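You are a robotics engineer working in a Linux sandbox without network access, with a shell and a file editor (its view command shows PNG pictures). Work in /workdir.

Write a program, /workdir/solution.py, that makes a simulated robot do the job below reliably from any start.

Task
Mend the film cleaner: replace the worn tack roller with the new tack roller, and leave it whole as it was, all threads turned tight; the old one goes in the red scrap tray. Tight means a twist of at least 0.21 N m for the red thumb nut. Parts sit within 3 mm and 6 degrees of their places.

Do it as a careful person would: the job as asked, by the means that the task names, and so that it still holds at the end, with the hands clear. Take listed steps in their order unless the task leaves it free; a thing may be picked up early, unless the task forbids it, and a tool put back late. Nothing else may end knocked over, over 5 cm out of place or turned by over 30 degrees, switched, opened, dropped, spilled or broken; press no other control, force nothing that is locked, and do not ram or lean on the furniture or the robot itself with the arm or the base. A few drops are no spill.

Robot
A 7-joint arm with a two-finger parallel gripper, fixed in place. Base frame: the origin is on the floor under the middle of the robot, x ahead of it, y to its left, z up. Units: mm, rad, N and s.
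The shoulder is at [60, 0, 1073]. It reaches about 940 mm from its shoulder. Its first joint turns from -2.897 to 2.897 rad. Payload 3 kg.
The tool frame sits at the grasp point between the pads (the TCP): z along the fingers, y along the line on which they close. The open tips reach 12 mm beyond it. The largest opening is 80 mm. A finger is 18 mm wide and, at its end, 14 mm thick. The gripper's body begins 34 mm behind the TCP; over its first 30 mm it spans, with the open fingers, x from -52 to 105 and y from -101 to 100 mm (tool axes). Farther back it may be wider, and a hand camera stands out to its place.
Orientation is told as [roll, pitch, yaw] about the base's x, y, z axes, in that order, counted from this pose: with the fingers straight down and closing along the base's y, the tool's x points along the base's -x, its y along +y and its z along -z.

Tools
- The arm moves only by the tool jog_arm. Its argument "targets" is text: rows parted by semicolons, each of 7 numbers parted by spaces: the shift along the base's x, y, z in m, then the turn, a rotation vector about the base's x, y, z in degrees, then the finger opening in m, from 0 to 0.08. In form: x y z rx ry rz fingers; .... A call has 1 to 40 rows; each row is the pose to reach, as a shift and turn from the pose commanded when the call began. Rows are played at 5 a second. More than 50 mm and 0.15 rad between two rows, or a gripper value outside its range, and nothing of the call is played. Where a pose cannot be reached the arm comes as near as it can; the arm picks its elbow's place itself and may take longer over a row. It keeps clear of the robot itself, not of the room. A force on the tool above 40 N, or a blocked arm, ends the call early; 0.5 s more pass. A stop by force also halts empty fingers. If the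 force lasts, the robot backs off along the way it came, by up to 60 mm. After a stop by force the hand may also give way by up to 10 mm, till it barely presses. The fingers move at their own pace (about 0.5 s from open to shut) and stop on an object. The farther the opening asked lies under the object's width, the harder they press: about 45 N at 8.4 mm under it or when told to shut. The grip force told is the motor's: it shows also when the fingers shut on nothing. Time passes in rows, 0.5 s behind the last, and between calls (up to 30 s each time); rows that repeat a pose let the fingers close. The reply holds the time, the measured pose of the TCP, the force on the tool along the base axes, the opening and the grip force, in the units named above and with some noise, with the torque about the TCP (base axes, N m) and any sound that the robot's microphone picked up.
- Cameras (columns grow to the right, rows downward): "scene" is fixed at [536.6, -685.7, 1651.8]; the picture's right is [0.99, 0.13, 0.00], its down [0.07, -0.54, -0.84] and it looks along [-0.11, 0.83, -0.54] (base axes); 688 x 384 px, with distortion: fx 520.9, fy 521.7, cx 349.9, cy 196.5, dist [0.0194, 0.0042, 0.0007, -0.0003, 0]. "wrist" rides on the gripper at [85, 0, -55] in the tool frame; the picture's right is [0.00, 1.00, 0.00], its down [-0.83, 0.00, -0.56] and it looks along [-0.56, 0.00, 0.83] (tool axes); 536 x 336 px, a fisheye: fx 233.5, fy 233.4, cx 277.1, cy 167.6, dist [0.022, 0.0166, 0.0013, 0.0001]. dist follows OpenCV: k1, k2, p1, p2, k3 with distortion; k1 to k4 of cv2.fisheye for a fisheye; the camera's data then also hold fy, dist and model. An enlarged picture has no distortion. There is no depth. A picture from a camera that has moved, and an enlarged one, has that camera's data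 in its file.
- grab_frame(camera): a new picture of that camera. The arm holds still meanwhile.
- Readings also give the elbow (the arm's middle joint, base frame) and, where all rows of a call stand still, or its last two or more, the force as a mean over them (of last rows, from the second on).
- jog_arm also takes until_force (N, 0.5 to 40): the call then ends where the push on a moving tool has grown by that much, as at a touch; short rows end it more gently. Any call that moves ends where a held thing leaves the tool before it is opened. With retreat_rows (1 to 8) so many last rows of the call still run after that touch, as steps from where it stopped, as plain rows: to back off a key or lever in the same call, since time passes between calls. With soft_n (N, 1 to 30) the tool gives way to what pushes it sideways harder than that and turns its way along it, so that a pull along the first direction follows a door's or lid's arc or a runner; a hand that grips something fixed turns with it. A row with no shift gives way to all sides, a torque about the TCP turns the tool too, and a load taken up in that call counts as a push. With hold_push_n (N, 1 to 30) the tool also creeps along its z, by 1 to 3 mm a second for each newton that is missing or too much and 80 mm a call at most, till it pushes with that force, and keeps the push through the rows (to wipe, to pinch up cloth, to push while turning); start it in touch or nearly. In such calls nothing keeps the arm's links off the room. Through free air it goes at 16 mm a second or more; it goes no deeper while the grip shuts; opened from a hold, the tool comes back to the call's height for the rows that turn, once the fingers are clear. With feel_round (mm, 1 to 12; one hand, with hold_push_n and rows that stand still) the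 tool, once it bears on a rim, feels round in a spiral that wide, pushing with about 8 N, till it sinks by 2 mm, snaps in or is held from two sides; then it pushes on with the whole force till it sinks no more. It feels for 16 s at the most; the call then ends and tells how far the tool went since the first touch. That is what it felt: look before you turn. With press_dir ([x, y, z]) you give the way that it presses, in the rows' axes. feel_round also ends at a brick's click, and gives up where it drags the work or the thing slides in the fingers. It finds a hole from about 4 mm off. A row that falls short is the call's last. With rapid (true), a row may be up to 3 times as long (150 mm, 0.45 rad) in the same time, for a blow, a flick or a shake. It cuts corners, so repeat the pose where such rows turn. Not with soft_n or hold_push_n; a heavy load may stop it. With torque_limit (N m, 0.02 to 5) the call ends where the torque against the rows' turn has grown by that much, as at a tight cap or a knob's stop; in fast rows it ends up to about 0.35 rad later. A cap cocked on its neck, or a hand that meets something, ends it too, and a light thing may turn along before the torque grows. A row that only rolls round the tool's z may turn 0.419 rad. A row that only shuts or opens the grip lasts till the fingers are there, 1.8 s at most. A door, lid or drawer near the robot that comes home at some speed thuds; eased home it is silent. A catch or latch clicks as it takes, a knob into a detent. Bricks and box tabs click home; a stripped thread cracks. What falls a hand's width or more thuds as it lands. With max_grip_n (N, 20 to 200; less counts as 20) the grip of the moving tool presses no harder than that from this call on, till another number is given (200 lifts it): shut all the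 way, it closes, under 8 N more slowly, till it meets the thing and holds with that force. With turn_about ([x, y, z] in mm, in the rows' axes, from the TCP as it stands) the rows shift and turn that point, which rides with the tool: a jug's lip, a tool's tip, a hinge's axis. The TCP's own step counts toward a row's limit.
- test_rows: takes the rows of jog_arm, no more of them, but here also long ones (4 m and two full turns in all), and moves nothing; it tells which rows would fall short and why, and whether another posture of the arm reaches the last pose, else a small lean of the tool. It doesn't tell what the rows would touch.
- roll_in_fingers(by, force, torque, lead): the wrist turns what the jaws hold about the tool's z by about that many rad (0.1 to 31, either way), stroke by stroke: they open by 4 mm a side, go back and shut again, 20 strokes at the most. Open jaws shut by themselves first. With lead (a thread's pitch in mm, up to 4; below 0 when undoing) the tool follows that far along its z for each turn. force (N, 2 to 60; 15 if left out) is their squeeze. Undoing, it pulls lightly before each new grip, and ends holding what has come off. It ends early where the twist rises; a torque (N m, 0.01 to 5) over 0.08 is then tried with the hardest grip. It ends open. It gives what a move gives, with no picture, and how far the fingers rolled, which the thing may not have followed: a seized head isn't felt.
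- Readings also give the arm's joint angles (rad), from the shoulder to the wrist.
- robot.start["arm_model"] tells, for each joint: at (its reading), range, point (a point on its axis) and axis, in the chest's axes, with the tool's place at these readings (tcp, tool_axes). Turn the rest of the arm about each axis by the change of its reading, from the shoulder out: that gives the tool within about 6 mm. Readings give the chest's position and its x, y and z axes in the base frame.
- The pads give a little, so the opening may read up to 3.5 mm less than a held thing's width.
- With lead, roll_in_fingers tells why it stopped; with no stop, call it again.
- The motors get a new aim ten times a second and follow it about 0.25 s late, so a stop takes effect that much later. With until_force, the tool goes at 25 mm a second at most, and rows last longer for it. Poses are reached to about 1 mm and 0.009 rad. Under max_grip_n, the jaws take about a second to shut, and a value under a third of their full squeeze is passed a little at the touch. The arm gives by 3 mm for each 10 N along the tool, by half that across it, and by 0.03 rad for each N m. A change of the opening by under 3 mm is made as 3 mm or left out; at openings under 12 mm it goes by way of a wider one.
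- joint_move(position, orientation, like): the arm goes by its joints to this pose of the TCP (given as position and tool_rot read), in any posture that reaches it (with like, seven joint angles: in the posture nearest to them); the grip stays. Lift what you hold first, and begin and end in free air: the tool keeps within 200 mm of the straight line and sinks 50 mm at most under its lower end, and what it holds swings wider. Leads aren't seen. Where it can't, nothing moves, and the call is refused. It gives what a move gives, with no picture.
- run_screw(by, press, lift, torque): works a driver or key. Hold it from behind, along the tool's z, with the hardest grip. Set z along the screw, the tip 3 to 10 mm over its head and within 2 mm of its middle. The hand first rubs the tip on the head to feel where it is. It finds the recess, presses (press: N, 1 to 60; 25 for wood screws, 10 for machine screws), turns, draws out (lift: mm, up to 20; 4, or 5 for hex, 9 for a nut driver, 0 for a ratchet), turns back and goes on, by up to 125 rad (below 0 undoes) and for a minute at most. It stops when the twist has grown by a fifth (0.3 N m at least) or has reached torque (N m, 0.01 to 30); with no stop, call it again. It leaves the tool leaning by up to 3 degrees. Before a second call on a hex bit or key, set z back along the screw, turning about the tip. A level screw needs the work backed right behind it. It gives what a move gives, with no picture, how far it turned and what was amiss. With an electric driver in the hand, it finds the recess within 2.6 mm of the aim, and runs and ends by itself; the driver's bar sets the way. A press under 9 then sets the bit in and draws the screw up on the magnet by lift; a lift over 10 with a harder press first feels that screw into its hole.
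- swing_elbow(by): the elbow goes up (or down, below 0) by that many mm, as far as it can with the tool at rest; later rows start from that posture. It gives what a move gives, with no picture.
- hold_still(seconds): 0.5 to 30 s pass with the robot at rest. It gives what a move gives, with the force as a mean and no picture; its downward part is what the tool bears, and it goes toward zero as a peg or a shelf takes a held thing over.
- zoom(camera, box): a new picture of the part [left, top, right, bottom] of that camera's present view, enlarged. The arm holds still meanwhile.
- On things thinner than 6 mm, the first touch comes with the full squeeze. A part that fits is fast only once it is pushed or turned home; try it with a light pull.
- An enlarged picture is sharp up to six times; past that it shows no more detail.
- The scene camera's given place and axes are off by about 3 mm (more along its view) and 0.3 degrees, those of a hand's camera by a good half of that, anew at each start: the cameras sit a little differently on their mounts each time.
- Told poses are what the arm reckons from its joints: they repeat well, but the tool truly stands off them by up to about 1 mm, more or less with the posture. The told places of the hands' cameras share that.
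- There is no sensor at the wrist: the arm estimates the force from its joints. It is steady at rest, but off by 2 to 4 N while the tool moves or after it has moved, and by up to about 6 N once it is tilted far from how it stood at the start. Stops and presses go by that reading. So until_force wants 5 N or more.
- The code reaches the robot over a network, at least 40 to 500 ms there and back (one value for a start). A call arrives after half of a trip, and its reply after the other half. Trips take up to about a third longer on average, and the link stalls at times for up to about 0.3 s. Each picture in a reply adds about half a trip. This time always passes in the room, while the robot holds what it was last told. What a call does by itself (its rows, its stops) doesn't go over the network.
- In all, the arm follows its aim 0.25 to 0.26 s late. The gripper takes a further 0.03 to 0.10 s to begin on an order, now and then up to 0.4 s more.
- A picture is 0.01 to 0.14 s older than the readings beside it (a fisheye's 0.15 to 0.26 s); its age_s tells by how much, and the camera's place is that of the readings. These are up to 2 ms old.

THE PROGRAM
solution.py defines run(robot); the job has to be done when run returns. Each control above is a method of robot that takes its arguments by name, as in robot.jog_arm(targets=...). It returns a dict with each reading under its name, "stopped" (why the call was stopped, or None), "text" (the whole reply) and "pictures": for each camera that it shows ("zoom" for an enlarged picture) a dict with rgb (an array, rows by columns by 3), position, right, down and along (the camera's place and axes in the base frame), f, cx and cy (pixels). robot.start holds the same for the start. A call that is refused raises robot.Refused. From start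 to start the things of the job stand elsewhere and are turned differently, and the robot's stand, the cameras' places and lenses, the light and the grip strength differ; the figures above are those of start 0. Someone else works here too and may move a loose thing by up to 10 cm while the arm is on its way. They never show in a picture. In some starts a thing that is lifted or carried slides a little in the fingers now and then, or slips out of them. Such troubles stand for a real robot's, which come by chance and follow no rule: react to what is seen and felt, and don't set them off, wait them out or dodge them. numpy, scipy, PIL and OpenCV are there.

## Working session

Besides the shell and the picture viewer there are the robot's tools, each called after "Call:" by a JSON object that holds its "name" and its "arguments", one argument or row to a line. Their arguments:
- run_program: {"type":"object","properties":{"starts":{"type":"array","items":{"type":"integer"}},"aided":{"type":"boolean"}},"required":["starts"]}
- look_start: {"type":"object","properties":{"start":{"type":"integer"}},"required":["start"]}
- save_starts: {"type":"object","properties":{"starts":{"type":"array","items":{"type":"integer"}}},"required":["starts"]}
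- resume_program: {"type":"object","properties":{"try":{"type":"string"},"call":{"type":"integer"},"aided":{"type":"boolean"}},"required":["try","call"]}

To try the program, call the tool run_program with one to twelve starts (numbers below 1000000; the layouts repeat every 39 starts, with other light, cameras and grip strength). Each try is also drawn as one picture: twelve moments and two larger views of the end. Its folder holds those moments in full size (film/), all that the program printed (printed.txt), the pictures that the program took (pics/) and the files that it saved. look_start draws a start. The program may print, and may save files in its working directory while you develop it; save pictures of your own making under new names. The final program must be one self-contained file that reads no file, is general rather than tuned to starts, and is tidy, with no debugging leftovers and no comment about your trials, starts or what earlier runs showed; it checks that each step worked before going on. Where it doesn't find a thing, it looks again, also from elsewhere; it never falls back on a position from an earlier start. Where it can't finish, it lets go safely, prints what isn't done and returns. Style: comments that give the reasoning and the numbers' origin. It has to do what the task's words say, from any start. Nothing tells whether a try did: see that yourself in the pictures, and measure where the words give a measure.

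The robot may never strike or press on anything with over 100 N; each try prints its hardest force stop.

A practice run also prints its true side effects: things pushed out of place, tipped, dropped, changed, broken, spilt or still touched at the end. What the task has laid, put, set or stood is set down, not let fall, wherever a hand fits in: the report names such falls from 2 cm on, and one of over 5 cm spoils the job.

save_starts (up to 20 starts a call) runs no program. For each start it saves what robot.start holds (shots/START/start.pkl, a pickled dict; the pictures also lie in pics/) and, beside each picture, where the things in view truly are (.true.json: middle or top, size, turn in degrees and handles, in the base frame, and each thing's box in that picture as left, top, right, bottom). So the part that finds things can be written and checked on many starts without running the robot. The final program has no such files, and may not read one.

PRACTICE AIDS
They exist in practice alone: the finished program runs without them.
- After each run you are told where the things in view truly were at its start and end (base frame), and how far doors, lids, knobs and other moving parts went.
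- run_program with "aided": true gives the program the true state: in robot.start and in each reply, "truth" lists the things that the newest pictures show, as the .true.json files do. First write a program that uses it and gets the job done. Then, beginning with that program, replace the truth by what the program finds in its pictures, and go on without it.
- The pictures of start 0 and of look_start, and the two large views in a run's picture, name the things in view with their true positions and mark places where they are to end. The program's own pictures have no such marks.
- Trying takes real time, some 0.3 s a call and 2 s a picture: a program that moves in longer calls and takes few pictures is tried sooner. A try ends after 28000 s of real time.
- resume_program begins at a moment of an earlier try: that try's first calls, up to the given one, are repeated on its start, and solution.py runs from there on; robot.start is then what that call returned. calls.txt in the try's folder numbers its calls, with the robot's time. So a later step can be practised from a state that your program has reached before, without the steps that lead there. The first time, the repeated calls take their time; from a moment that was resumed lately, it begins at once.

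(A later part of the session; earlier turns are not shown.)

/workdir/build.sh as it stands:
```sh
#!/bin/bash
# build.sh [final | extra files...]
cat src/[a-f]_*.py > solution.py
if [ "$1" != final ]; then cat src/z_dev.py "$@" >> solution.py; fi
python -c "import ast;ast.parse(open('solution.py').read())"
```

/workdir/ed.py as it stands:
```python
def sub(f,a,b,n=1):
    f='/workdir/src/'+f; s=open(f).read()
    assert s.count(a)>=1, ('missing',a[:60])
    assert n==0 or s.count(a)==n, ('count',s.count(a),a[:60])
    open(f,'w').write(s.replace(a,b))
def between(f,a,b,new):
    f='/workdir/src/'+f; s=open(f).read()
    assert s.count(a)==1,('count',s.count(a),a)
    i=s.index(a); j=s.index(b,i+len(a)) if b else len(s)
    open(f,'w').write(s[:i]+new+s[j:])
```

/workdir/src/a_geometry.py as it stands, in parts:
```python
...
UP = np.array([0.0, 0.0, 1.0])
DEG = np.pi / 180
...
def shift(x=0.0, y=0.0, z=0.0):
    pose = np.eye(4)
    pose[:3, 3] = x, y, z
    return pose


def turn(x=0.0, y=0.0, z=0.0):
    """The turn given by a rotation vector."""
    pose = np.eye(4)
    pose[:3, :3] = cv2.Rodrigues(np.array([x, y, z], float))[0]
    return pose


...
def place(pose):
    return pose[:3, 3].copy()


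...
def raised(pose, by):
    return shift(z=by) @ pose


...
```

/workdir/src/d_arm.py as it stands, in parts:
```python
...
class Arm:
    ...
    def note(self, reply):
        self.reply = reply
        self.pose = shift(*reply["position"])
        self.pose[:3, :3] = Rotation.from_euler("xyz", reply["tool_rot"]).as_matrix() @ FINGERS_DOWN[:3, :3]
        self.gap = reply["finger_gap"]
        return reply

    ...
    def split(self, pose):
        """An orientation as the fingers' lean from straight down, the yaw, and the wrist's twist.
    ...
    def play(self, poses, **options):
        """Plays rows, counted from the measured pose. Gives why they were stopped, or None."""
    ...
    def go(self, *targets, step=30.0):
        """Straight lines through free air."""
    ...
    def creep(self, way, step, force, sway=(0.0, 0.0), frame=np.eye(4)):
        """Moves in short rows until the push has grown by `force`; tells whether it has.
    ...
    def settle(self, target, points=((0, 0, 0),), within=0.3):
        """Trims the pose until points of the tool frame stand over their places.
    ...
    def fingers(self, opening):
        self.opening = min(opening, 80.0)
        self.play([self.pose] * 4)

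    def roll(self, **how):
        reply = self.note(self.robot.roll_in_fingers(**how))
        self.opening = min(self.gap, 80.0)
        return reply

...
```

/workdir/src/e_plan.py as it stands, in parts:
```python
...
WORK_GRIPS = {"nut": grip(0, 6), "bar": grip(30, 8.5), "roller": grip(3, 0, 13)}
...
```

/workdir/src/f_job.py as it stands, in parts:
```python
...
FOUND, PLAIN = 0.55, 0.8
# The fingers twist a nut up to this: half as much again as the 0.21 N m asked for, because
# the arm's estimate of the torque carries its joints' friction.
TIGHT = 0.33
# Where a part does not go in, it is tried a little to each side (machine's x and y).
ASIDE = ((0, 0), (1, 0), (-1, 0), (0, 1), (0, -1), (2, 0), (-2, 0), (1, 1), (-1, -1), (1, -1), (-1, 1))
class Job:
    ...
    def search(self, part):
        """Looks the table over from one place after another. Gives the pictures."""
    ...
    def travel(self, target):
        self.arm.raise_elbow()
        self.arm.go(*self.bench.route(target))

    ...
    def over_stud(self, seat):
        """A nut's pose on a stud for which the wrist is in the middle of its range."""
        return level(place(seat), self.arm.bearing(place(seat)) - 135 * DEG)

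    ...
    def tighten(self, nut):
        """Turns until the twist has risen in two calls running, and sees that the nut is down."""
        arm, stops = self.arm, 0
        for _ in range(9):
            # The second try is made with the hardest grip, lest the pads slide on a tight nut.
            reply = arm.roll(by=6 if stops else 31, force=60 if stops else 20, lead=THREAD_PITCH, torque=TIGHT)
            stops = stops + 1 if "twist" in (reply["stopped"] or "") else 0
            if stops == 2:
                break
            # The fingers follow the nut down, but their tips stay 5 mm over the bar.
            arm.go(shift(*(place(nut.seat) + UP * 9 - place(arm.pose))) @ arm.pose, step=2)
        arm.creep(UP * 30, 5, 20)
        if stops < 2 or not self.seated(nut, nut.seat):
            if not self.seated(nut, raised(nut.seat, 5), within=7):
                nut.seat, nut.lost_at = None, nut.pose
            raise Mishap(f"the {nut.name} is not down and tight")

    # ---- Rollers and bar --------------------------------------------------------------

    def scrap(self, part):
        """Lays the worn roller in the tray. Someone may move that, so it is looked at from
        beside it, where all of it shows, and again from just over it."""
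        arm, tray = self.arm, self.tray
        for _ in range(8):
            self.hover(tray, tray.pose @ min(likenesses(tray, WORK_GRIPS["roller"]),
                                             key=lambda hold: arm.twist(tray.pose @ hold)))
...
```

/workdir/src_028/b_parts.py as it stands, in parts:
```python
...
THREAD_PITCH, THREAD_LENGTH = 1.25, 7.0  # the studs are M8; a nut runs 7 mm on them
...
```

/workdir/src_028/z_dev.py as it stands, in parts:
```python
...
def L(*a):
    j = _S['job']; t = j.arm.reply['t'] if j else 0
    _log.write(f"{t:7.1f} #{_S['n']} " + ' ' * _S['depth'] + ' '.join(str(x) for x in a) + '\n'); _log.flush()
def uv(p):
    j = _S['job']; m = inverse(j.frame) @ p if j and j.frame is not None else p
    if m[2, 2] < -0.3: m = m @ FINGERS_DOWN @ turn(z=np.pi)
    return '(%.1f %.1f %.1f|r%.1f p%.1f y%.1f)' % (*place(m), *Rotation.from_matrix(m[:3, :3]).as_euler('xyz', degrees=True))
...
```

```bash
cd /workdir; python - <<'E'
from ed import *
between('f_job.py','    def tighten(self, nut):','            stops = stops + 1','''    def tighten(self, nut):
        """Turns until the twist has risen in two calls running, and sees that the nut is down."""
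        arm, stops = self.arm, 0
        for call in range(9):
            # Two calls run the nut nearly down. From then on the pads need the hardest grip,
            # or they slide on it before it is tight.
            reply = arm.roll(by=6 if stops else 31, force=60 if stops or call > 1 else 20,
                             lead=THREAD_PITCH, torque=TIGHT)
''')
E
cat > x3.py <<'E'

def _exp(j, nut):
    arm = j.arm
    seat = j.over_stud(j.seats[nut]); tool = seat @ WORK_GRIPS['nut']
    def yaw(r=None):
        T = (r or arm.robot.grab_frame(camera='wrist'))['truth']
        return min((t for t in T if 'thumb' in t['name']), key=lambda t: np.linalg.norm(np.array(t['centre']) - place(seat)))['yaw']
    def sweep(d, n, tag, y0):
        out = []
        for _ in range(n):
            r = arm.note(arm.robot.jog_arm(targets=f'0 0 0 0 0 {-d} 0; 0 0 0 0 0 {-d} 0'))
            out.append('%.0f:%.2f' % ((yaw() - y0 + 180) % 360 - 180, r['wrist_torque'][2]))
        L('EXP', tag, ' '.join(out))
    arm.opening = 51; j.travel(raised(tool, 40)); arm.settle(raised(tool, 40)); arm.creep(UP * -40, 2, 10); y0 = yaw(); arm.fingers(0)
    L('EXP start', y0, yaw(), arm.gap, arm.reply['grip_force'])
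    sweep(2, 10, 'on', y0); sweep(-2, 24, 'off', y0)
    arm.fingers(45); arm.creep(UP * 40, 5, 20)
_fin = Job.finish
def _finish(j):
    _fin(j)
    for n in j.nuts: _exp(j, n)
Job.finish = _finish
E
./build.sh x3.py
```

```text
(no output)
```

Call:
{"name": "run_program", "arguments": {
  "starts": [146,150,151,152,126,127,129,138,137,132,52,17],
  "aided": true
}}

```text
start 146: the program ran to its end; ended at 1595 s after 485 calls; force stops 0; side effects: none; picture: runs/030_start146/film.png
truly, at the start (base frame, mm): new tack roller middle [389.0, 716.0, 758.0], turned 53.0 degrees; white adhesive roll middle [576.0, 456.0, 837.0], turned -45.0 degrees; yellow bridge bar middle [576.0, 456.0, 862.0], turned -45.0 degrees; red thumb nut middle [497.0, 535.0, 877.0], turned -45.0 degrees; red thumb nut middle [655.0, 377.0, 877.0], turned -45.0 degrees; worn tack roller middle [576.0, 456.0, 801.0], turned -45.0 degrees; red scrap tray top [803.0, 272.0, 744.0], turned -45.0 degrees
truly, at the end (base frame, mm): new tack roller middle [576.0, 456.0, 801.0], turned -45.0 degrees; white adhesive roll middle [576.0, 456.0, 837.0], turned -45.0 degrees; yellow bridge bar middle [576.0, 457.0, 862.0], turned -45.0 degrees; red thumb nut middle [497.0, 535.0, 877.0], turned -12.0 degrees; red thumb nut middle [655.0, 377.0, 877.0], turned 52.0 degrees; worn tack roller middle [803.0, 272.0, 762.0], turned -52.0 degrees; red scrap tray top [803.0, 272.0, 744.0], turned -45.0 degrees; red scrap tray middle [803.0, 272.0, 755.0], turned -45.0 degrees; leaflet middle [815.0, 616.0, 873.0], turned -57.0 degrees; test lever middle [905.0, 134.0, 759.0], turned -44.0 degrees; test lever middle [940.0, 98.0, 759.0], turned -47.0 degrees; pack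 of adhesive rolls middle [1061.0, 431.0, 765.0], turned -42.0 degrees
Done: take off the left thumb nut.
Done: take off the right thumb nut.
Done: take off the bridge bar.
Done: take off the white adhesive roll.
Done: lay the worn tack roller in the tray.
Done: put in the new tack roller.
Done: put in the white adhesive roll.
Done: put in the bridge bar.
Done: tighten the left thumb nut.
Done: tighten the right thumb nut.

start 150: the program ran to its end; ended at 1490 s after 523 calls; force stops 0; side effects: none; picture: runs/030_start150/film.png
truly, at the start (base frame, mm): new tack roller middle [355.0, 609.0, 758.0], turned 139.0 degrees; white adhesive roll middle [541.0, 421.0, 837.0], turned -45.0 degrees; yellow bridge bar middle [541.0, 421.0, 862.0], turned -45.0 degrees; red thumb nut middle [462.0, 500.0, 877.0], turned -45.0 degrees; red thumb nut middle [620.0, 342.0, 877.0], turned -45.0 degrees; worn tack roller middle [541.0, 421.0, 801.0], turned -45.0 degrees; red scrap tray top [767.0, 237.0, 744.0], turned -45.0 degrees
truly, at the end (base frame, mm): new tack roller middle [540.0, 421.0, 801.0], turned 135.0 degrees; white adhesive roll middle [541.0, 421.0, 837.0], turned -45.0 degrees; yellow bridge bar middle [541.0, 421.0, 862.0], turned -45.0 degrees; red thumb nut middle [462.0, 500.0, 877.0], turned -12.0 degrees; red thumb nut middle [620.0, 342.0, 877.0], turned -4.0 degrees; worn tack roller middle [767.0, 237.0, 762.0], turned 127.0 degrees; red scrap tray top [769.0, 235.0, 744.0], turned -45.0 degrees; red scrap tray middle [769.0, 235.0, 755.0], turned -45.0 degrees; leaflet middle [594.0, 652.0, 873.0], turned -44.0 degrees; test lever middle [869.0, 98.0, 759.0], turned -44.0 degrees; test lever middle [905.0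, 63.0, 759.0], turned -47.0 degrees; pack of adhesive rolls middle [1025.0, 396.0, 765.0], turned -42.0 degrees
Done: take off the left thumb nut.
Done: take off the right thumb nut.
Done: take off the bridge bar.
Done: take off the white adhesive roll.
Done: lay the worn tack roller in the tray.
Done: put in the new tack roller.
Trying again: the white adhesive roll is not in the fingers.
Done: put in the white adhesive roll.
Done: put in the bridge bar.
Done: tighten the left thumb nut.
Done: tighten the right thumb nut.

start 151: the program ran to its end; ended at 1650 s after 531 calls; force stops 0; side effects: none; picture: runs/030_start151/film.png
truly, at the start (base frame, mm): new tack roller middle [260.0, 704.0, 758.0], turned -173.0 degrees; white adhesive roll middle [506.0, 527.0, 837.0], turned -45.0 degrees; yellow bridge bar middle [506.0, 527.0, 862.0], turned -45.0 degrees; red thumb nut middle [426.0, 606.0, 877.0], turned -45.0 degrees; red thumb nut middle [585.0, 448.0, 877.0], turned -45.0 degrees; worn tack roller middle [506.0, 527.0, 801.0], turned -45.0 degrees; red scrap tray top [732.0, 343.0, 744.0], turned -45.0 degrees
truly, at the end (base frame, mm): new tack roller middle [506.0, 527.0, 801.0], turned 135.0 degrees; white adhesive roll middle [505.0, 527.0, 837.0], turned -45.0 degrees; yellow bridge bar middle [505.0, 527.0, 862.0], turned -45.0 degrees; red thumb nut middle [426.0, 606.0, 877.0], turned -4.0 degrees; red thumb nut middle [585.0, 448.0, 877.0], turned 37.0 degrees; worn tack roller middle [734.0, 343.0, 762.0], turned 135.0 degrees; red scrap tray top [733.0, 343.0, 744.0], turned -45.0 degrees; red scrap tray middle [733.0, 343.0, 755.0], turned -45.0 degrees; leaflet middle [706.0, 748.0, 873.0],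 turned -37.0 degrees; test lever middle [834.0, 205.0, 759.0], turned -44.0 degrees; test lever middle [869.0, 169.0, 759.0], turned -47.0 degrees; pack of adhesive rolls middle [990.0, 502.0, 765.0], turned -42.0 degrees
Done: take off the left thumb nut.
Done: take off the right thumb nut.
Done: take off the bridge bar.
Done: take off the white adhesive roll.
Done: lay the worn tack roller in the tray.
Done: put in the new tack roller.
Done: put in the white adhesive roll.
Done: put in the bridge bar.
Done: tighten the left thumb nut.
Done: tighten the right thumb nut.

start 152: the program ran to its end; ended at 1605 s after 476 calls; force stops 0; side effects: none; picture: runs/030_start152/film.png
truly, at the start (base frame, mm): new tack roller middle [337.0, 689.0, 758.0], turned 22.0 degrees; white adhesive roll middle [541.0, 491.0, 837.0], turned -45.0 degrees; yellow bridge bar middle [541.0, 491.0, 862.0], turned -45.0 degrees; red thumb nut middle [462.0, 571.0, 877.0], turned -45.0 degrees; red thumb nut middle [620.0, 412.0, 877.0], turned -45.0 degrees; worn tack roller middle [541.0, 491.0, 801.0], turned -45.0 degrees; red scrap tray top [767.0, 308.0, 744.0], turned -45.0 degrees
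truly, at the end (base frame, mm): new tack roller middle [541.0, 492.0, 801.0], turned -45.0 degrees; white adhesive roll middle [541.0, 492.0, 837.0], turned -45.0 degrees; yellow bridge bar middle [541.0, 492.0, 862.0], turned -45.0 degrees; red thumb nut middle [462.0, 571.0, 877.0], turned 52.0 degrees; red thumb nut middle [620.0, 412.0, 877.0], turned 3.0 degrees; worn tack roller middle [767.0, 308.0, 762.0], turned -45.0 degrees; red scrap tray top [766.0, 309.0, 744.0], turned -45.0 degrees; red scrap tray middle [766.0, 309.0, 755.0], turned -45.0 degrees; leaflet middle [642.0, 744.0, 873.0], turned -40.0 degrees; test lever middle [869.0, 169.0, 759.0], turned -43.0 degrees; pack of adhesive rolls middle [1025.0, 467.0, 765.0], turned -42.0 degrees
Done: take off the left thumb nut.
Done: take off the right thumb nut.
Done: take off the bridge bar.
Done: take off the white adhesive roll.
Done: lay the worn tack roller in the tray.
Done: put in the new tack roller.
Done: put in the white adhesive roll.
Done: put in the bridge bar.
Done: tighten the left thumb nut.
Done: tighten the right thumb nut.

start 126: the program crashed; ended at 1702 s after 449 calls; force stops 0; side effects: none; picture: runs/030_start126/film.png
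truly, at the start (base frame, mm): new tack roller middle [369.0, 769.0, 758.0], turned -156.0 degrees; white adhesive roll middle [506.0, 456.0, 837.0], turned -45.0 degrees; yellow bridge bar middle [506.0, 456.0, 862.0], turned -45.0 degrees; red thumb nut middle [426.0, 535.0, 877.0], turned -45.0 degrees; red thumb nut middle [585.0, 377.0, 877.0], turned -45.0 degrees; worn tack roller middle [506.0, 456.0, 801.0], turned -45.0 degrees; red scrap tray top [732.0, 272.0, 744.0], turned -45.0 degrees
truly, at the end (base frame, mm): 
Done: take off the left thumb nut.
Done: take off the right thumb nut.
Trying again: the bridge bar is not in the fingers.
Done: take off the bridge bar.
Done: take off the white adhesive roll.
Done: lay the worn tack roller in the tray.
Trying again: the new tack roller is not in the fingers.
Done: put in the new tack roller.
Trying again: the white adhesive roll is not in the fingers.
Done: put in the white adhesive roll.
Done: put in the bridge bar.
Done: tighten the left thumb nut.
Done: tighten the right thumb nut.
Traceback (most recent call last):
  File "solution.py", line 1613, in run
    try: _run(Spy(robot))
         ~~~~^^^^^^^^^^^^
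  File "solution.py", line 1536, in run
    job.finish()
    ~~~~~~~~~~^^
  File "solution.py", line 1635, in _finish
    for n in j.nuts: _exp(j, n)
                     ~~~~^^^^^^
  File "solution.py", line 1628, in _exp
    arm.opening = 51; j.travel(raised(tool, 40)); arm.settle(raised(tool, 40)); arm.creep(UP * -40, 2, 10); y0 = yaw(); arm.fingers(0)
                                                                                                                 ~~~^^
  File "solution.py", line 1621, in yaw
    return min((t for t in T if 'thumb' in t['name']), key=lambda t: np.linalg.norm(np.array(t['centre']) - place(seat)))['yaw']
           ~~~^^^^^^^^^^^^^^^^^^^^^^^^^^^^^^^^^^^^^^^^^^^^^^^^^^^^^^^^^^^^^^^^^^^^^^^^^^^^^^^^^^^^^^^^^^^^^^^^^^^^^^^^^^^
ValueError: min() iterable argument is empty

start 127: the program ran to its end; ended at 1650 s after 500 calls; force stops 0; side effects: none; picture: runs/030_start127/film.png
truly, at the start (base frame, mm): new tack roller middle [322.0, 656.0, 758.0], turned -116.0 degrees; white adhesive roll middle [506.0, 527.0, 837.0], turned -45.0 degrees; yellow bridge bar middle [506.0, 527.0, 862.0], turned -45.0 degrees; red thumb nut middle [426.0, 606.0, 877.0], turned -45.0 degrees; red thumb nut middle [585.0, 448.0, 877.0], turned -45.0 degrees; worn tack roller middle [506.0, 527.0, 801.0], turned -45.0 degrees; red scrap tray top [732.0, 343.0, 744.0], turned -45.0 degrees
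truly, at the end (base frame, mm): new tack roller middle [506.0, 527.0, 801.0], turned -45.0 degrees; white adhesive roll middle [506.0, 527.0, 837.0], turned -45.0 degrees; yellow bridge bar middle [506.0, 527.0, 862.0], turned -45.0 degrees; red thumb nut middle [426.0, 606.0, 877.0], turned -4.0 degrees; red thumb nut middle [585.0, 448.0, 877.0], turned 7.0 degrees; worn tack roller middle [732.0, 344.0, 762.0], turned 128.0 degrees; red scrap tray top [733.0, 343.0, 744.0], turned -45.0 degrees; red scrap tray middle [733.0, 343.0, 755.0], turned -45.0 degrees; leaflet middle [685.0, 758.0, 873.0], turned -47.0 degrees; test lever middle [834.0, 205.0, 759.0], turned -43.0 degrees; test lever middle [869.0, 169.0, 759.0], turned -47.0 degrees; pack of adhesive rolls middle [990.0, 502.0, 765.0], turned -42.0 degrees
Done: take off the left thumb nut.
Done: take off the right thumb nut.
Done: take off the bridge bar.
Done: take off the white adhesive roll.
Done: lay the worn tack roller in the tray.
Done: put in the new tack roller.
Done: put in the white adhesive roll.
Done: put in the bridge bar.
Done: tighten the left thumb nut.
Done: tighten the right thumb nut.

start 129: the program ran to its end; ended at 1503 s after 498 calls; force stops 0; side effects: none; picture: runs/030_start129/film.png
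truly, at the start (base frame, mm): new tack roller middle [268.0, 789.0, 758.0], turned 10.0 degrees; white adhesive roll middle [435.0, 527.0, 837.0], turned -45.0 degrees; yellow bridge bar middle [435.0, 527.0, 862.0], turned -45.0 degrees; red thumb nut middle [356.0, 606.0, 877.0], turned -45.0 degrees; red thumb nut middle [514.0, 448.0, 877.0], turned -45.0 degrees; worn tack roller middle [435.0, 527.0, 801.0], turned -45.0 degrees; red scrap tray top [661.0, 343.0, 744.0], turned -45.0 degrees
truly, at the end (base frame, mm): new tack roller middle [435.0, 526.0, 801.0], turned -45.0 degrees; white adhesive roll middle [435.0, 527.0, 837.0], turned -45.0 degrees; yellow bridge bar middle [435.0, 527.0, 862.0], turned -45.0 degrees; red thumb nut middle [356.0, 606.0, 877.0], turned 108.0 degrees; red thumb nut middle [514.0, 448.0, 877.0], turned 11.0 degrees; worn tack roller middle [662.0, 343.0, 762.0], turned -45.0 degrees; red scrap tray top [661.0, 343.0, 744.0], turned -45.0 degrees; red scrap tray middle [661.0, 343.0, 755.0], turned -45.0 degrees; leaflet middle [722.0, 720.0, 873.0], turned -45.0 degrees; test lever middle [763.0, 205.0, 759.0], turned -44.0 degrees; pack of adhesive rolls middle [919.0, 502.0, 765.0], turned -42.0 degrees
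Done: take off the left thumb nut.
Done: take off the right thumb nut.
Done: take off the bridge bar.
Done: take off the white adhesive roll.
Done: lay the worn tack roller in the tray.
Done: put in the new tack roller.
Done: put in the white adhesive roll.
Done: put in the bridge bar.
Done: tighten the left thumb nut.
Done: tighten the right thumb nut.

start 138: the program ran to its end; ended at 1710 s after 618 calls; force stops 0; side effects: none; picture: runs/030_start138/film.png
truly, at the start (base frame, mm): new tack roller middle [355.0, 685.0, 758.0], turned -67.0 degrees; white adhesive roll middle [541.0, 491.0, 837.0], turned -45.0 degrees; yellow bridge bar middle [541.0, 491.0, 862.0], turned -45.0 degrees; red thumb nut middle [462.0, 571.0, 877.0], turned -45.0 degrees; red thumb nut middle [620.0, 412.0, 877.0], turned -45.0 degrees; worn tack roller middle [541.0, 491.0, 801.0], turned -45.0 degrees; red scrap tray top [767.0, 308.0, 744.0], turned -45.0 degrees
truly, at the end (base frame, mm): new tack roller middle [541.0, 492.0, 801.0], turned 135.0 degrees; white adhesive roll middle [541.0, 492.0, 837.0], turned -45.0 degrees; yellow bridge bar middle [541.0, 492.0, 862.0], turned -45.0 degrees; red thumb nut middle [462.0, 571.0, 877.0], turned 22.0 degrees; red thumb nut middle [620.0, 412.0, 877.0], turned -28.0 degrees; worn tack roller middle [768.0, 308.0, 762.0], turned -45.0 degrees; red scrap tray top [767.0, 308.0, 744.0], turned -45.0 degrees; red scrap tray middle [767.0, 308.0, 755.0], turned -45.0 degrees; leaflet middle [654.0, 704.0, 873.0], turned -46.0 degrees; test lever middle [905.0, 134.0, 759.0], turned -47.0 degrees; pack of adhesive rolls middle [1025.0, 467.0, 765.0], turned -42.0 degrees
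Done: take off the left thumb nut.
Done: take off the right thumb nut.
Done: take off the bridge bar.
Done: take off the white adhesive roll.
Done: lay the worn tack roller in the tray.
Trying again: the new tack roller is not in the fingers.
Done: put in the new tack roller.
Done: put in the white adhesive roll.
Done: put in the bridge bar.
Done: tighten the left thumb nut.
Done: tighten the right thumb nut.

start 137: the program ran to its end; ended at 1693 s after 534 calls; force stops 0; side effects: none; picture: runs/030_start137/film.png
truly, at the start (base frame, mm): new tack roller middle [376.0, 612.0, 758.0], turned 91.0 degrees; white adhesive roll middle [576.0, 456.0, 837.0], turned -45.0 degrees; yellow bridge bar middle [576.0, 456.0, 862.0], turned -45.0 degrees; red thumb nut middle [497.0, 535.0, 877.0], turned -45.0 degrees; red thumb nut middle [655.0, 377.0, 877.0], turned -45.0 degrees; worn tack roller middle [576.0, 456.0, 801.0], turned -45.0 degrees; red scrap tray top [803.0, 272.0, 744.0], turned -45.0 degrees
truly, at the end (base frame, mm): new tack roller middle [576.0, 456.0, 801.0], turned 135.0 degrees; white adhesive roll middle [576.0, 456.0, 837.0], turned -45.0 degrees; yellow bridge bar middle [576.0, 457.0, 862.0], turned -45.0 degrees; red thumb nut middle [497.0, 535.0, 877.0], turned 18.0 degrees; red thumb nut middle [655.0, 377.0, 877.0], turned 29.0 degrees; worn tack roller middle [803.0, 273.0, 762.0], turned -52.0 degrees; red scrap tray top [803.0, 272.0, 744.0], turned -45.0 degrees; red scrap tray middle [803.0, 272.0, 755.0], turned -45.0 degrees; leaflet middle [796.0, 599.0, 873.0], turned -48.0 degrees; test lever middle [905.0, 134.0, 759.0], turned -43.0 degrees; pack of adhesive rolls middle [1061.0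, 431.0, 765.0], turned -42.0 degrees
Done: take off the left thumb nut.
Done: take off the right thumb nut.
Done: take off the bridge bar.
Done: take off the white adhesive roll.
Done: lay the worn tack roller in the tray.
Done: put in the new tack roller.
Done: put in the white adhesive roll.
Done: put in the bridge bar.
Done: tighten the left thumb nut.
Done: tighten the right thumb nut.

start 132: the program ran to its end; ended at 1583 s after 563 calls; force stops 0; side effects: none; picture: runs/030_start132/film.png
truly, at the start (base frame, mm): new tack roller middle [316.0, 687.0, 758.0], turned 91.0 degrees; white adhesive roll middle [506.0, 527.0, 837.0], turned -45.0 degrees; yellow bridge bar middle [506.0, 527.0, 862.0], turned -45.0 degrees; red thumb nut middle [426.0, 606.0, 877.0], turned -45.0 degrees; red thumb nut middle [585.0, 448.0, 877.0], turned -45.0 degrees; worn tack roller middle [506.0, 527.0, 801.0], turned -45.0 degrees; red scrap tray top [732.0, 343.0, 744.0], turned -45.0 degrees; five-key sample panel middle [795.0, 32.0, 747.0], turned -43.0 degrees
truly, at the end (base frame, mm): new tack roller middle [506.0, 528.0, 801.0], turned -45.0 degrees; white adhesive roll middle [506.0, 527.0, 837.0], turned -45.0 degrees; yellow bridge bar middle [506.0, 527.0, 862.0], turned -45.0 degrees; red thumb nut middle [426.0, 606.0, 877.0], turned 175.0 degrees; red thumb nut middle [585.0, 448.0, 877.0], turned 7.0 degrees; worn tack roller middle [734.0, 344.0, 762.0], turned -52.0 degrees; red scrap tray top [732.0, 343.0, 744.0], turned -45.0 degrees; red scrap tray middle [732.0, 343.0, 755.0], turned -45.0 degrees; leaflet middle [706.0, 716.0, 873.0], turned -30.0 degrees; test lever middle [834.0, 205.0, 759.0], turned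 -44.0 degrees; test lever middle [869.0, 169.0, 759.0], turned -47.0 degrees; pack of adhesive rolls middle [990.0, 502.0, 765.0], turned -42.0 degrees
Trying again: the left thumb nut is not in the fingers.
Done: take off the left thumb nut.
Done: take off the right thumb nut.
Done: take off the bridge bar.
Done: take off the white adhesive roll.
Done: lay the worn tack roller in the tray.
Done: put in the new tack roller.
Done: put in the white adhesive roll.
Trying again: the bridge bar is not in the fingers.
Done: put in the bridge bar.
Trying again: the left thumb nut is not in the fingers.
Done: tighten the left thumb nut.
Done: tighten the right thumb nut.

start 52: the program ran to its end; ended at 1603 s after 513 calls; force stops 1, the hardest at 40 N; side effects: none; picture: runs/030_start52/film.png
truly, at the start (base frame, mm): new tack roller middle [177.0, 604.0, 758.0], turned -40.0 degrees; white adhesive roll middle [470.0, 491.0, 837.0], turned -45.0 degrees; yellow bridge bar middle [470.0, 491.0, 862.0], turned -45.0 degrees; red thumb nut middle [391.0, 571.0, 877.0], turned -45.0 degrees; red thumb nut middle [549.0, 412.0, 877.0], turned -45.0 degrees; worn tack roller middle [470.0, 491.0, 801.0], turned -45.0 degrees; red scrap tray top [697.0, 308.0, 744.0], turned -45.0 degrees
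truly, at the end (base frame, mm): new tack roller middle [471.0, 492.0, 801.0], turned -45.0 degrees; white adhesive roll middle [469.0, 492.0, 837.0], turned -45.0 degrees; yellow bridge bar middle [470.0, 493.0, 862.0], turned -45.0 degrees; red thumb nut middle [391.0, 571.0, 877.0], turned -3.0 degrees; red thumb nut middle [549.0, 412.0, 877.0], turned 7.0 degrees; worn tack roller middle [696.0, 305.0, 762.0], turned 135.0 degrees; red scrap tray top [697.0, 307.0, 744.0], turned -45.0 degrees; red scrap tray middle [697.0, 307.0, 755.0], turned -45.0 degrees; leaflet middle [568.0, 749.0, 873.0], turned -45.0 degrees; test lever middle [799.0, 169.0, 759.0], turned -44.0 degrees; pack of adhesive rolls middle [955.0, 467.0, 765.0], turned -42.0 degrees
Done: take off the left thumb nut.
Done: take off the right thumb nut.
Done: take off the bridge bar.
Done: take off the white adhesive roll.
Done: lay the worn tack roller in the tray.
Done: put in the new tack roller.
Done: put in the white adhesive roll.
Done: put in the bridge bar.
Done: tighten the left thumb nut.
Done: tighten the right thumb nut.

start 17: the program ran to its end; ended at 1549 s after 501 calls; force stops 0; side effects: none; picture: runs/030_start17/film.png
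truly, at the start (base frame, mm): new tack roller middle [456.0, 666.0, 758.0], turned -29.0 degrees; white adhesive roll middle [541.0, 421.0, 837.0], turned -45.0 degrees; yellow bridge bar middle [541.0, 421.0, 862.0], turned -45.0 degrees; red thumb nut middle [462.0, 500.0, 877.0], turned -45.0 degrees; red thumb nut middle [620.0, 342.0, 877.0], turned -45.0 degrees; worn tack roller middle [541.0, 421.0, 801.0], turned -45.0 degrees; red scrap tray top [767.0, 237.0, 744.0], turned -45.0 degrees
truly, at the end (base frame, mm): new tack roller middle [541.0, 421.0, 801.0], turned 135.0 degrees; white adhesive roll middle [541.0, 421.0, 837.0], turned -45.0 degrees; yellow bridge bar middle [541.0, 421.0, 862.0], turned -45.0 degrees; red thumb nut middle [462.0, 500.0, 877.0], turned -12.0 degrees; red thumb nut middle [620.0, 342.0, 877.0], turned 28.0 degrees; worn tack roller middle [762.0, 229.0, 762.0], turned 135.0 degrees; red scrap tray top [768.0, 237.0, 744.0], turned -45.0 degrees; red scrap tray middle [768.0, 237.0, 755.0], turned -45.0 degrees; leaflet middle [675.0, 698.0, 873.0], turned -44.0 degrees; test lever middle [869.0, 98.0, 759.0], turned -44.0 degrees; test lever middle [905.0, 63.0, 759.0], turned -47.0 degrees; pack of adhesive rolls middle [1025.0, 396.0, 765.0], turned -42.0 degrees
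Done: take off the left thumb nut.
Done: take off the right thumb nut.
Done: take off the bridge bar.
Done: take off the white adhesive roll.
Done: lay the worn tack roller in the tray.
Done: put in the new tack roller.
Done: put in the white adhesive roll.
Done: put in the bridge bar.
Done: tighten the left thumb nut.
Done: tighten the right thumb nut.
```

```bash
cd /workdir; python - <<'E'
import glob,re,numpy as np
for d in sorted(glob.glob('runs/030_*')):
    L=open(d+'/log.txt').read().split('\n'); out=[];cur=None; g=None
    for l in L:
        if 'close_on new' in l: g=l.split()[7]
        if ' tighten ' in l and '!!' not in l: cur=[];out.append(cur)
        if 'roll_in_fingers' in l and "'torque'" in l:
            m=re.search(r'\] ([\d.]+) (-?[\d.]+) z',l); cur.append(('%.1f'%float(m.group(2)))+('T' if 'twist' in l else ''))
    print(d[5:],g,out)
    for l in L:
        if 'EXP on' in l or 'EXP off' in l:
            v=np.array([[float(x) for x in p.split(':')] for p in l.split()[4:] if ':' in p])
            if 'EXP on' in l: s='   further on: %3.0f deg, torque last4 %.2f'%(v[-1,0],v[-4:,1].mean())
            else: print(s,'| off peak(3) %.2f'%np.convolve(v[:,1],np.ones(3)/3,'valid').min(),'tail %.2f'%v[-5:,1].mean(), ' '.join('%.0f:%.2f'%tuple(x) for x in v[1:18:2]))
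E
grep -n -i "force on the tool\|above 40\|blocked" runs/030_start52/log.txt | cut -c1-200 | head
```

```text
030_start126 44.4 [['18.7', '15.7', '3.6T', '0.0T'], ['18.7', '15.7', '3.6T', '0.0T']]
030_start127 32.0 [['18.5', '15.7', '3.2T', '0.0T'], ['18.7', '15.7', '3.3T', '0.1T']]
   further on: -13 deg, torque last4 0.66 | off peak(3) -0.29 tail 0.18 -13:-0.23 -10:-0.38 -6:-0.04 -2:0.16 2:0.16 6:0.34 10:-0.05 15:0.06 19:0.15
   further on:  -6 deg, torque last4 0.51 | off peak(3) -0.41 tail 0.11 -6:-0.03 -5:-0.30 -3:-0.42 0:-0.37 4:-0.17 8:0.00 12:0.10 17:-0.01 21:0.02
030_start129 31.6 [['18.7', '15.7', '3.2T', '0.0T'], ['18.7', '15.7', '3.5T', '0.0T']]
   further on:  -9 deg, torque last4 0.43 | off peak(3) -0.41 tail -0.02 -8:-0.12 -8:-0.21 -8:-0.17 -7:-0.25 -5:-0.30 -1:-0.44 3:-0.21 7:-0.14 11:0.09
   further on:  -4 deg, torque last4 0.36 | off peak(3) -0.47 tail -0.02 -4:-0.09 -3:-0.02 -2:-0.58 1:-0.17 4:-0.41 8:-0.27 12:-0.36 17:-0.21 21:-0.17
030_start132 41.0 [['18.5', '15.7', '3.2T', '0.0T'], ['18.7', '15.7', '3.2T', '0.0T']]
   further on: -10 deg, torque last4 0.47 | off peak(3) -0.32 tail 0.00 -10:-0.35 -8:-0.13 -5:-0.16 -1:0.12 3:0.26 7:-0.14 12:-0.10 16:0.02 20:0.01
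   further on:  -1 deg, torque last4 0.23 | off peak(3) -0.39 tail -0.01 -1:-0.18 2:-0.40 5:-0.49 9:-0.18 13:-0.16 17:-0.05 21:-0.14 25:0.10 30:-0.17
030_start137 37.9 [['18.7', '15.7', '3.2T', '0.0T'], ['18.5', '15.7', '3.6T', '0.0T']]
   further on:  -6 deg, torque last4 0.66 | off peak(3) -0.31 tail 0.07 -6:-0.07 -5:-0.05 -2:-0.20 2:-0.12 6:0.06 10:-0.07 15:-0.07 19:-0.03 24:0.14
   further on:  -6 deg, torque last4 0.50 | off peak(3) -0.31 tail 0.06 -5:0.19 -5:-0.15 -5:-0.17 -2:-0.10 1:-0.12 5:-0.15 9:0.00 14:0.09 18:-0.15
030_start138 32.0 [['18.7', '15.5', '3.2T', '0.0T'], ['18.7', '15.7', '3.2T', '0.0T']]
   further on:  -9 deg, torque last4 0.20 | off peak(3) -0.42 tail -0.01 -9:-0.59 -5:-0.26 -2:-0.49 2:-0.31 6:-0.21 10:-0.16 15:-0.13 19:-0.18 23:-0.02
   further on:  -1 deg, torque last4 0.18 | off peak(3) -0.40 tail -0.24 -1:-0.25 0:-0.34 0:-0.29 1:-0.12 1:-0.08 1:-0.19 1:-0.38 5:-0.45 8:-0.22
030_start146 35.1 [['18.7', '15.7', '3.3T', '0.0T'], ['18.5', '15.7', '3.6T', '0.0T']]
   further on: -11 deg, torque last4 0.44 | off peak(3) -0.21 tail 0.19 -10:0.08 -10:-0.09 -10:0.31 -10:-0.23 -7:-0.15 -3:0.14 1:0.09 5:0.20 9:0.30
   further on:  -4 deg, torque last4 0.21 | off peak(3) -0.26 tail 0.11 -1:-0.25 2:-0.22 6:0.08 10:0.10 14:0.14 18:0.14 22:0.12 26:0.01 31:0.13
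030_start150 42.6 [['18.7', '15.7', '3.3T', '0.0T'], ['18.7', '15.7', '3.2T', '0.0T']]
   further on: -14 deg, torque last4 0.51 | off peak(3) -0.37 tail -0.15 -14:-0.08 -14:-0.25 -12:-0.34 -9:-0.45 -5:-0.23 -1:-0.01 3:-0.30 7:-0.16 12:-0.05
   further on:  -2 deg, torque last4 0.12 | off peak(3) -0.52 tail -0.26 -2:-0.46 -1:-0.23 0:-0.37 0:-0.21 0:-0.21 0:-0.16 1:-0.40 4:-0.60 8:-0.30
030_start151 37.0 [['18.5', '15.7', '3.2T', '0.0T'], ['18.7', '15.7', '3.2T', '0.0T']]
   further on:  -6 deg, torque last4 0.32 | off peak(3) -0.33 tail -0.02 -5:-0.41 -1:-0.35 2:-0.24 6:-0.14 11:-0.11 15:0.10 19:0.08 23:-0.04 27:-0.02
   further on: -11 deg, torque last4 0.38 | off peak(3) -0.37 tail -0.05 -11:-0.31 -11:-0.14 -11:-0.40 -9:-0.28 -5:-0.39 -1:-0.28 3:0.04 7:-0.01 11:-0.01
030_start152 31.4 [['18.7', '15.7', '3.2T', '0.0T'], ['18.7', '15.7', '3.6T', '0.0T']]
   further on:  -8 deg, torque last4 0.42 | off peak(3) -0.37 tail -0.11 -8:-0.28 -6:-0.40 -2:-0.23 1:-0.08 5:0.17 10:-0.02 14:-0.21 19:0.00 23:-0.07
   further on:  -8 deg, torque last4 0.39 | off peak(3) -0.34 tail -0.13 -7:-0.30 -7:-0.14 -7:-0.08 -6:-0.18 -3:-0.22 0:-0.39 4:-0.40 8:-0.28 13:-0.18
030_start17 44.0 [['18.7', '15.7', '3.2T', '0.0T'], ['18.7', '15.7', '3.3T', '0.0T']]
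   further on:  -8 deg, torque last4 0.32 | off peak(3) -0.25 tail -0.06 -8:-0.39 -7:0.14 -7:-0.09 -7:-0.16 -7:-0.27 -4:-0.09 0:-0.24 3:0.05 7:-0.12
   further on: -13 deg, torque last4 0.59 | off peak(3) -0.34 tail -0.05 -13:0.20 -13:-0.15 -12:-0.45 -8:-0.24 -4:-0.11 0:-0.23 4:-0.09 8:-0.05 13:-0.04
030_start52 33.2 [['18.7', '15.7', '3.2T', '0.0T'], ['18.7', '15.7', '3.6T', '0.0T']]
   further on:  -5 deg, torque last4 0.43 | off peak(3) -0.18 tail 0.07 -2:-0.24 2:-0.16 5:-0.21 10:0.13 14:0.17 18:0.13 22:0.14 26:0.11 30:0.11
   further on:  -3 deg, torque last4 0.35 | off peak(3) -0.26 tail 0.06 -2:-0.29 -1:0.01 -1:-0.22 0:-0.16 0:0.00 0:-0.14 3:-0.26 6:0.11 10:-0.14
199: 1517.1 #427 > jog_arm {} stopped in row 1: the force on the tool passed its limit at  [] [-1.2, 1.4, 2.7] 30.7  z 882.8 j3,7 [0.497, -1.031]  1518.5
```

```bash
cd /workdir; sed -n 190,202p runs/030_start52/log.txt | cut -c1-260; cat > m14.py <<'E'
import glob,re,sys,numpy as np
on=[];off=[]
for d in sorted(glob.glob(f'runs/{sys.argv[1]}_*')):
    for l in open(d+'/log.txt'):
        if 'EXP on' in l or 'EXP off' in l:
            v=np.array([[float(x) for x in p.split(':')] for p in l.split()[4:] if ':' in p])
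            (on if 'EXP on' in l else off).append(v)
for v in on: print(' '.join('%3.0f:%5.2f'%tuple(x) for x in v))
rows=[]
for v in on:
    y=np.r_[0,v[:,0]]
    rows+=[(y[i+1],v[i,1]) for i in range(len(v)) if y[i+1]<=y[i]-1]
rows=np.array(rows)
for a in range(0,16,2):
    s=rows[(-rows[:,0]>a)&(-rows[:,0]<=a+2)]
    if len(s): print('on, nut turning at',a,a+2,len(s),'%.2f +- %.2f'%(s[:,1].mean(),s[:,1].std()/np.sqrt(len(s))))
rows=[]
for v in off:
    y=v[:,0]
    rows+=[(y[i+1],v[i+1,1]) for i in range(len(v)-1) if y[i+1]>=y[i]+1]
rows=np.array(rows)
for a in range(-12,44,4):
    s=rows[(rows[:,0]>a)&(rows[:,0]<=a+4)]
    if len(s): print('off, nut turning at',a,a+4,len(s),'%.2f +- %.2f sd %.2f'%(s[:,1].mean(),s[:,1].std()/np.sqrt(len(s)),s[:,1].std()))
E
python m14.py 030
```

```text
 1439.8 #348    route 3 178 (112.0 -25.0 181.5|r0.0 p0.0 y-90.0)
 1445.2 #351   seated right thumb nut True (112.3 -0.1 136.6|r0.0 p0.0 y-0.0) (0.97, 0.97) ['T(-112 -0 136 y-1 t0)', 'T(112 -1 136 y24 t0)']
 1445.2 #351 get_clear
 1447.1 #352 route 3 200 (0.0 -120.0 330.0|r0.0 p-15.0 y-90.0)
 1450.6 #353 route 3 182 (-112.0 0.0 182.5|r0.0 p0.0 y-30.2)
 1455.1 #354 settle (-111.9 0.2 182.0|r-0.1 p-0.2 y-30.3) want (-112.0 0.0 182.5|r0.0 p0.0 y-30.2) j3 0.433
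 1462.0 #358 EXP start -46.0 -46.0 29.3 33.6
 1478.4 #378 EXP on -1:0.41 -3:0.28 -4:0.34 -4:0.28 -4:0.18 -4:0.37 -4:0.25 -5:0.52 -5:0.24 -5:0.73
 1517.1 #426 EXP off -4:-0.02 -2:-0.24 0:-0.14 2:-0.16 4:-0.12 5:-0.21 8:0.11 10:0.13 12:-0.08 14:0.17 16:0.14 18:0.13 20:0.19 22:0.14 24:0.07 26:0.11 28:0.11 30:0.11 32:0.19 34:0.12 36:0.07 38:0.06 40:0.11 42:0.01
 1517.1 #427 > jog_arm {} stopped in row 1: the force on the tool passed its limit at  [] [-1.2, 1.4, 2.7] 30.7  z 882.8 j3,7 [0.497, -1.031]  1518.5
 1520.9 #428 route 3 181 (112.0 -0.0 182.5|r0.0 p0.0 y-49.9)
 1536.7 #439 settle (112.0 0.4 182.1|r-0.3 p-0.1 y-50.3) want (112.0 -0.0 182.5|r0.0 p0.0 y-49.9) j3 0.337
 1543.7 #443 EXP start -16.0 -16.0 28.8 32.7
  0: 0.23  -1: 0.45  -3: 0.40  -4: 0.63  -5: 0.33  -7: 0.76  -8: 0.52 -10: 0.78 -12: 0.78 -13: 0.55
  0: 0.34   0: 0.03   0: 0.43  -1: 0.68  -1: 0.59  -3: 0.57  -4: 0.64  -5: 0.52  -5: 0.51  -6: 0.36
 -2: 0.47  -3: 0.59  -5: 0.34  -7: 0.55  -8: 0.68  -8: 0.30  -8: 0.35  -8: 0.53  -9: 0.45  -9: 0.40
  0: 0.05   0: 0.11   0: 0.16   0: 0.31   0: 0.29  -2: 0.14  -3: 0.48  -3: 0.30  -4: 0.43  -4: 0.25
  0: 0.20   0: 0.10  -1: 0.41  -1: 0.46  -3: 0.71  -4: 0.72  -6: 0.64  -7: 0.50  -9: 0.35 -10: 0.39
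  0: 0.58   0: 0.20   0: 0.49   0: 0.40   0: 0.16  -1: 0.13  -1:-0.01  -1: 0.30  -1: 0.13  -1: 0.51
  0: 0.08   0:-0.11   0:-0.12   0: 0.10   0: 0.36  -1: 0.71  -3: 0.66  -4: 0.52  -6: 0.69  -6: 0.78
  0: 0.25   0: 0.21   0: 0.47  -1: 0.40  -2: 0.68  -4: 0.68  -4: 0.66  -5: 0.57  -5: 0.43  -6: 0.33
  0: 0.18   0: 0.00   0:-0.03  -1: 0.24  -2: 0.17  -3: 0.34  -5: 0.22  -6: 0.20  -8: 0.15  -9: 0.21
  0: 0.23  -1: 0.37  -1: 0.17  -1: 0.21  -1: 0.16  -1: 0.08  -1: 0.27  -1: 0.06  -1: 0.17  -1: 0.22
 -2: 0.46  -3: 0.53  -5: 0.42  -7: 0.60  -8: 0.66 -10: 0.74 -10: 0.24 -10: 0.66 -11: 0.37 -11: 0.48
 -1: 0.36  -2: 0.48  -3: 0.62  -3: 0.53  -3: 0.26  -4: 0.41  -4: 0.43  -4: 0.31  -4:-0.02  -4: 0.14
 -2:-0.02  -4: 0.35  -6: 0.34  -7: 0.47  -9: 0.39 -10: 0.35 -12: 0.55 -13: 0.53 -14: 0.52 -14: 0.45
 -1: 0.50  -1: 0.43  -1: 0.30  -2: 0.45  -2: 0.25  -2: 0.43  -2: 0.01  -2: 0.26  -2: 0.18  -2: 0.01
  0: 0.19   0: 0.20   0: 0.05   0:-0.08   0: 0.17   0: 0.11  -1: 0.15  -3: 0.23  -4: 0.43  -6: 0.48
 -2: 0.17  -3: 0.33  -5: 0.45  -7: 0.32  -9: 0.56 -10: 0.29 -10: 0.35 -11: 0.55 -11: 0.19 -11: 0.44
  0: 0.14   0:-0.08   0: 0.05   0: 0.11  -1: 0.24  -2: 0.46  -4: 0.23  -6: 0.57  -7: 0.55  -8: 0.33
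 -1: 0.53  -2: 0.60  -4: 0.65  -5: 0.48  -6: 0.52  -6: 0.31  -7: 0.35  -7: 0.47  -7: 0.45  -8: 0.28
 -2: 0.32  -4: 0.32  -5: 0.54  -6: 0.54  -7: 0.50  -7: 0.52  -8: 0.54  -8: 0.28  -8: 0.35  -8: 0.11
 -1: 0.37  -3: 0.40  -5: 0.43  -6: 0.38  -8: 0.53  -9: 0.56 -11: 0.69 -12: 0.60 -12: 0.70 -13: 0.39
 -1: 0.41  -3: 0.28  -4: 0.34  -4: 0.28  -4: 0.18  -4: 0.37  -4: 0.25  -5: 0.52  -5: 0.24  -5: 0.73
 -1: 0.59  -1: 0.66  -1: 0.41  -2: 0.45  -2: 0.47  -2: 0.28  -2: 0.38  -3: 0.40  -3: 0.36  -3: 0.26
on, nut turning at 0 2 29 0.39 +- 0.03
on, nut turning at 2 4 27 0.48 +- 0.03
on, nut turning at 4 6 22 0.45 +- 0.03
on, nut turning at 6 8 17 0.49 +- 0.04
on, nut turning at 8 10 11 0.46 +- 0.05
on, nut turning at 10 12 6 0.59 +- 0.05
on, nut turning at 12 14 4 0.50 +- 0.03
off, nut turning at -12 -8 13 -0.22 +- 0.04 sd 0.15
off, nut turning at -8 -4 31 -0.20 +- 0.03 sd 0.16
off, nut turning at -4 0 46 -0.25 +- 0.03 sd 0.17
off, nut turning at 0 4 47 -0.18 +- 0.03 sd 0.18
off, nut turning at 4 8 46 -0.14 +- 0.03 sd 0.19
off, nut turning at 8 12 39 -0.09 +- 0.02 sd 0.15
off, nut turning at 12 16 42 -0.06 +- 0.02 sd 0.14
off, nut turning at 16 20 41 -0.02 +- 0.02 sd 0.13
off, nut turning at 20 24 35 0.01 +- 0.02 sd 0.11
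off, nut turning at 24 28 27 0.01 +- 0.02 sd 0.10
off, nut turning at 28 32 23 0.04 +- 0.03 sd 0.12
off, nut turning at 32 36 17 0.02 +- 0.02 sd 0.07
off, nut turning at 36 40 6 0.04 +- 0.03 sd 0.07
off, nut turning at 40 44 5 0.05 +- 0.03 sd 0.07
```

```bash
cd /workdir; python - <<'E'
from ed import *
between('f_job.py','# The fingers twist a nut up to this','# Where a part does not go in','''# The arm's estimate of a torque carries its joints' friction, up to about 0.2 N m. So a nut is
# run down to half as much again as the 0.21 N m asked for, and then eased on to nearly thrice.
SNUG, TIGHT = 0.33, 0.6
''')
between('f_job.py','    def tighten(self, nut):','        arm.creep(UP * 30, 5, 20)','''    def tighten(self, nut):
        """Turns until the twist has risen in two calls running, and sees that the nut is down."""
        arm, stops = self.arm, 0
        for call in range(9):
            # Two calls run the nut nearly down. From then on the pads need the hardest grip,
            # or they slide on it before it is tight.
            reply = arm.roll(by=6 if stops else 31, force=60 if stops or call > 1 else 20,
                             lead=THREAD_PITCH, torque=SNUG)
            stops = stops + 1 if "twist" in (reply["stopped"] or "") else 0
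            if stops == 2:
                self.ease_home(nut)
                break
            # The fingers follow the nut down, but their tips stay 5 mm over the bar.
            arm.go(shift(*(place(nut.seat) + UP * 9 - place(arm.pose))) @ arm.pose, step=2)
''')
sub('f_job.py','''    # ---- Rollers and bar ---''','''    def ease_home(self, nut):
        """The last twist is slow, so that it ends at once. The pads hold best against a lobe's
        flank, and 46 degrees bring them to one: the lobes are 30 degrees apart."""
        arm = self.arm
        tool = raised(self.over_stud(nut.seat) @ WORK_GRIPS["nut"], 1)
        arm.go(tool, step=2)
        arm.settle(tool, within=0.5)
        arm.fingers(0)
        arm.play([arm.pose @ turn(z=angle * DEG) for angle in range(2, 48, 2)], torque_limit=TIGHT)
        arm.fingers(nut.width + 16)

    # ---- Rollers and bar ---''')
E
cat > x3.py <<'E'

def _exp(j, nut):
    arm = j.arm
    seat = j.over_stud(j.seats[nut]); tool = seat @ WORK_GRIPS['nut']
    def yaw(r=None):
        for cam in ('wrist', 'scene'):
            T = [t for t in arm.robot.grab_frame(camera=cam)['truth'] if 'thumb' in t['name'] and np.linalg.norm(np.array(t['centre']) - place(seat)) < 30]
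            if T: return T[0]['yaw']
        return np.nan
    def sweep(d, n, tag, y0):
        out = []
        for _ in range(n):
            r = arm.note(arm.robot.jog_arm(targets=f'0 0 0 0 0 {-d} 0; 0 0 0 0 0 {-d} 0'))
            out.append('%.0f:%.2f' % ((yaw() - y0 + 180) % 360 - 180, r['wrist_torque'][2]))
        L('EXP', tag, ' '.join(out))
    arm.opening = 51; j.travel(raised(tool, 40)); arm.settle(raised(tool, 40)); y0 = yaw(); arm.creep(UP * -40, 2, 10); arm.fingers(0)
    L('EXP start', y0, yaw(), arm.gap, arm.reply['grip_force'])
    sweep(2, 30, 'on', y0); sweep(-2, 34, 'off', y0)
    arm.fingers(45); arm.creep(UP * 40, 5, 20)
_fin = Job.finish
def _finish(j):
    _fin(j)
    for n in j.nuts: _exp(j, n)
Job.finish = _finish
_eh = Job.ease_home
def _ease(j, nut):
    def yaw():
        T = [t for t in j.arm.robot.grab_frame(camera='wrist')['truth'] if 'thumb' in t['name'] and np.linalg.norm(np.array(t['centre']) - place(nut.seat)) < 30]
        return T[0]['yaw'] if T else np.nan
    a = yaw(); _eh(j, nut); L('EASE', yaw() - a, 'hand', uv(j.arm.pose))
Job.ease_home = _ease
E
./build.sh x3.py
```

```text
(no output)
```

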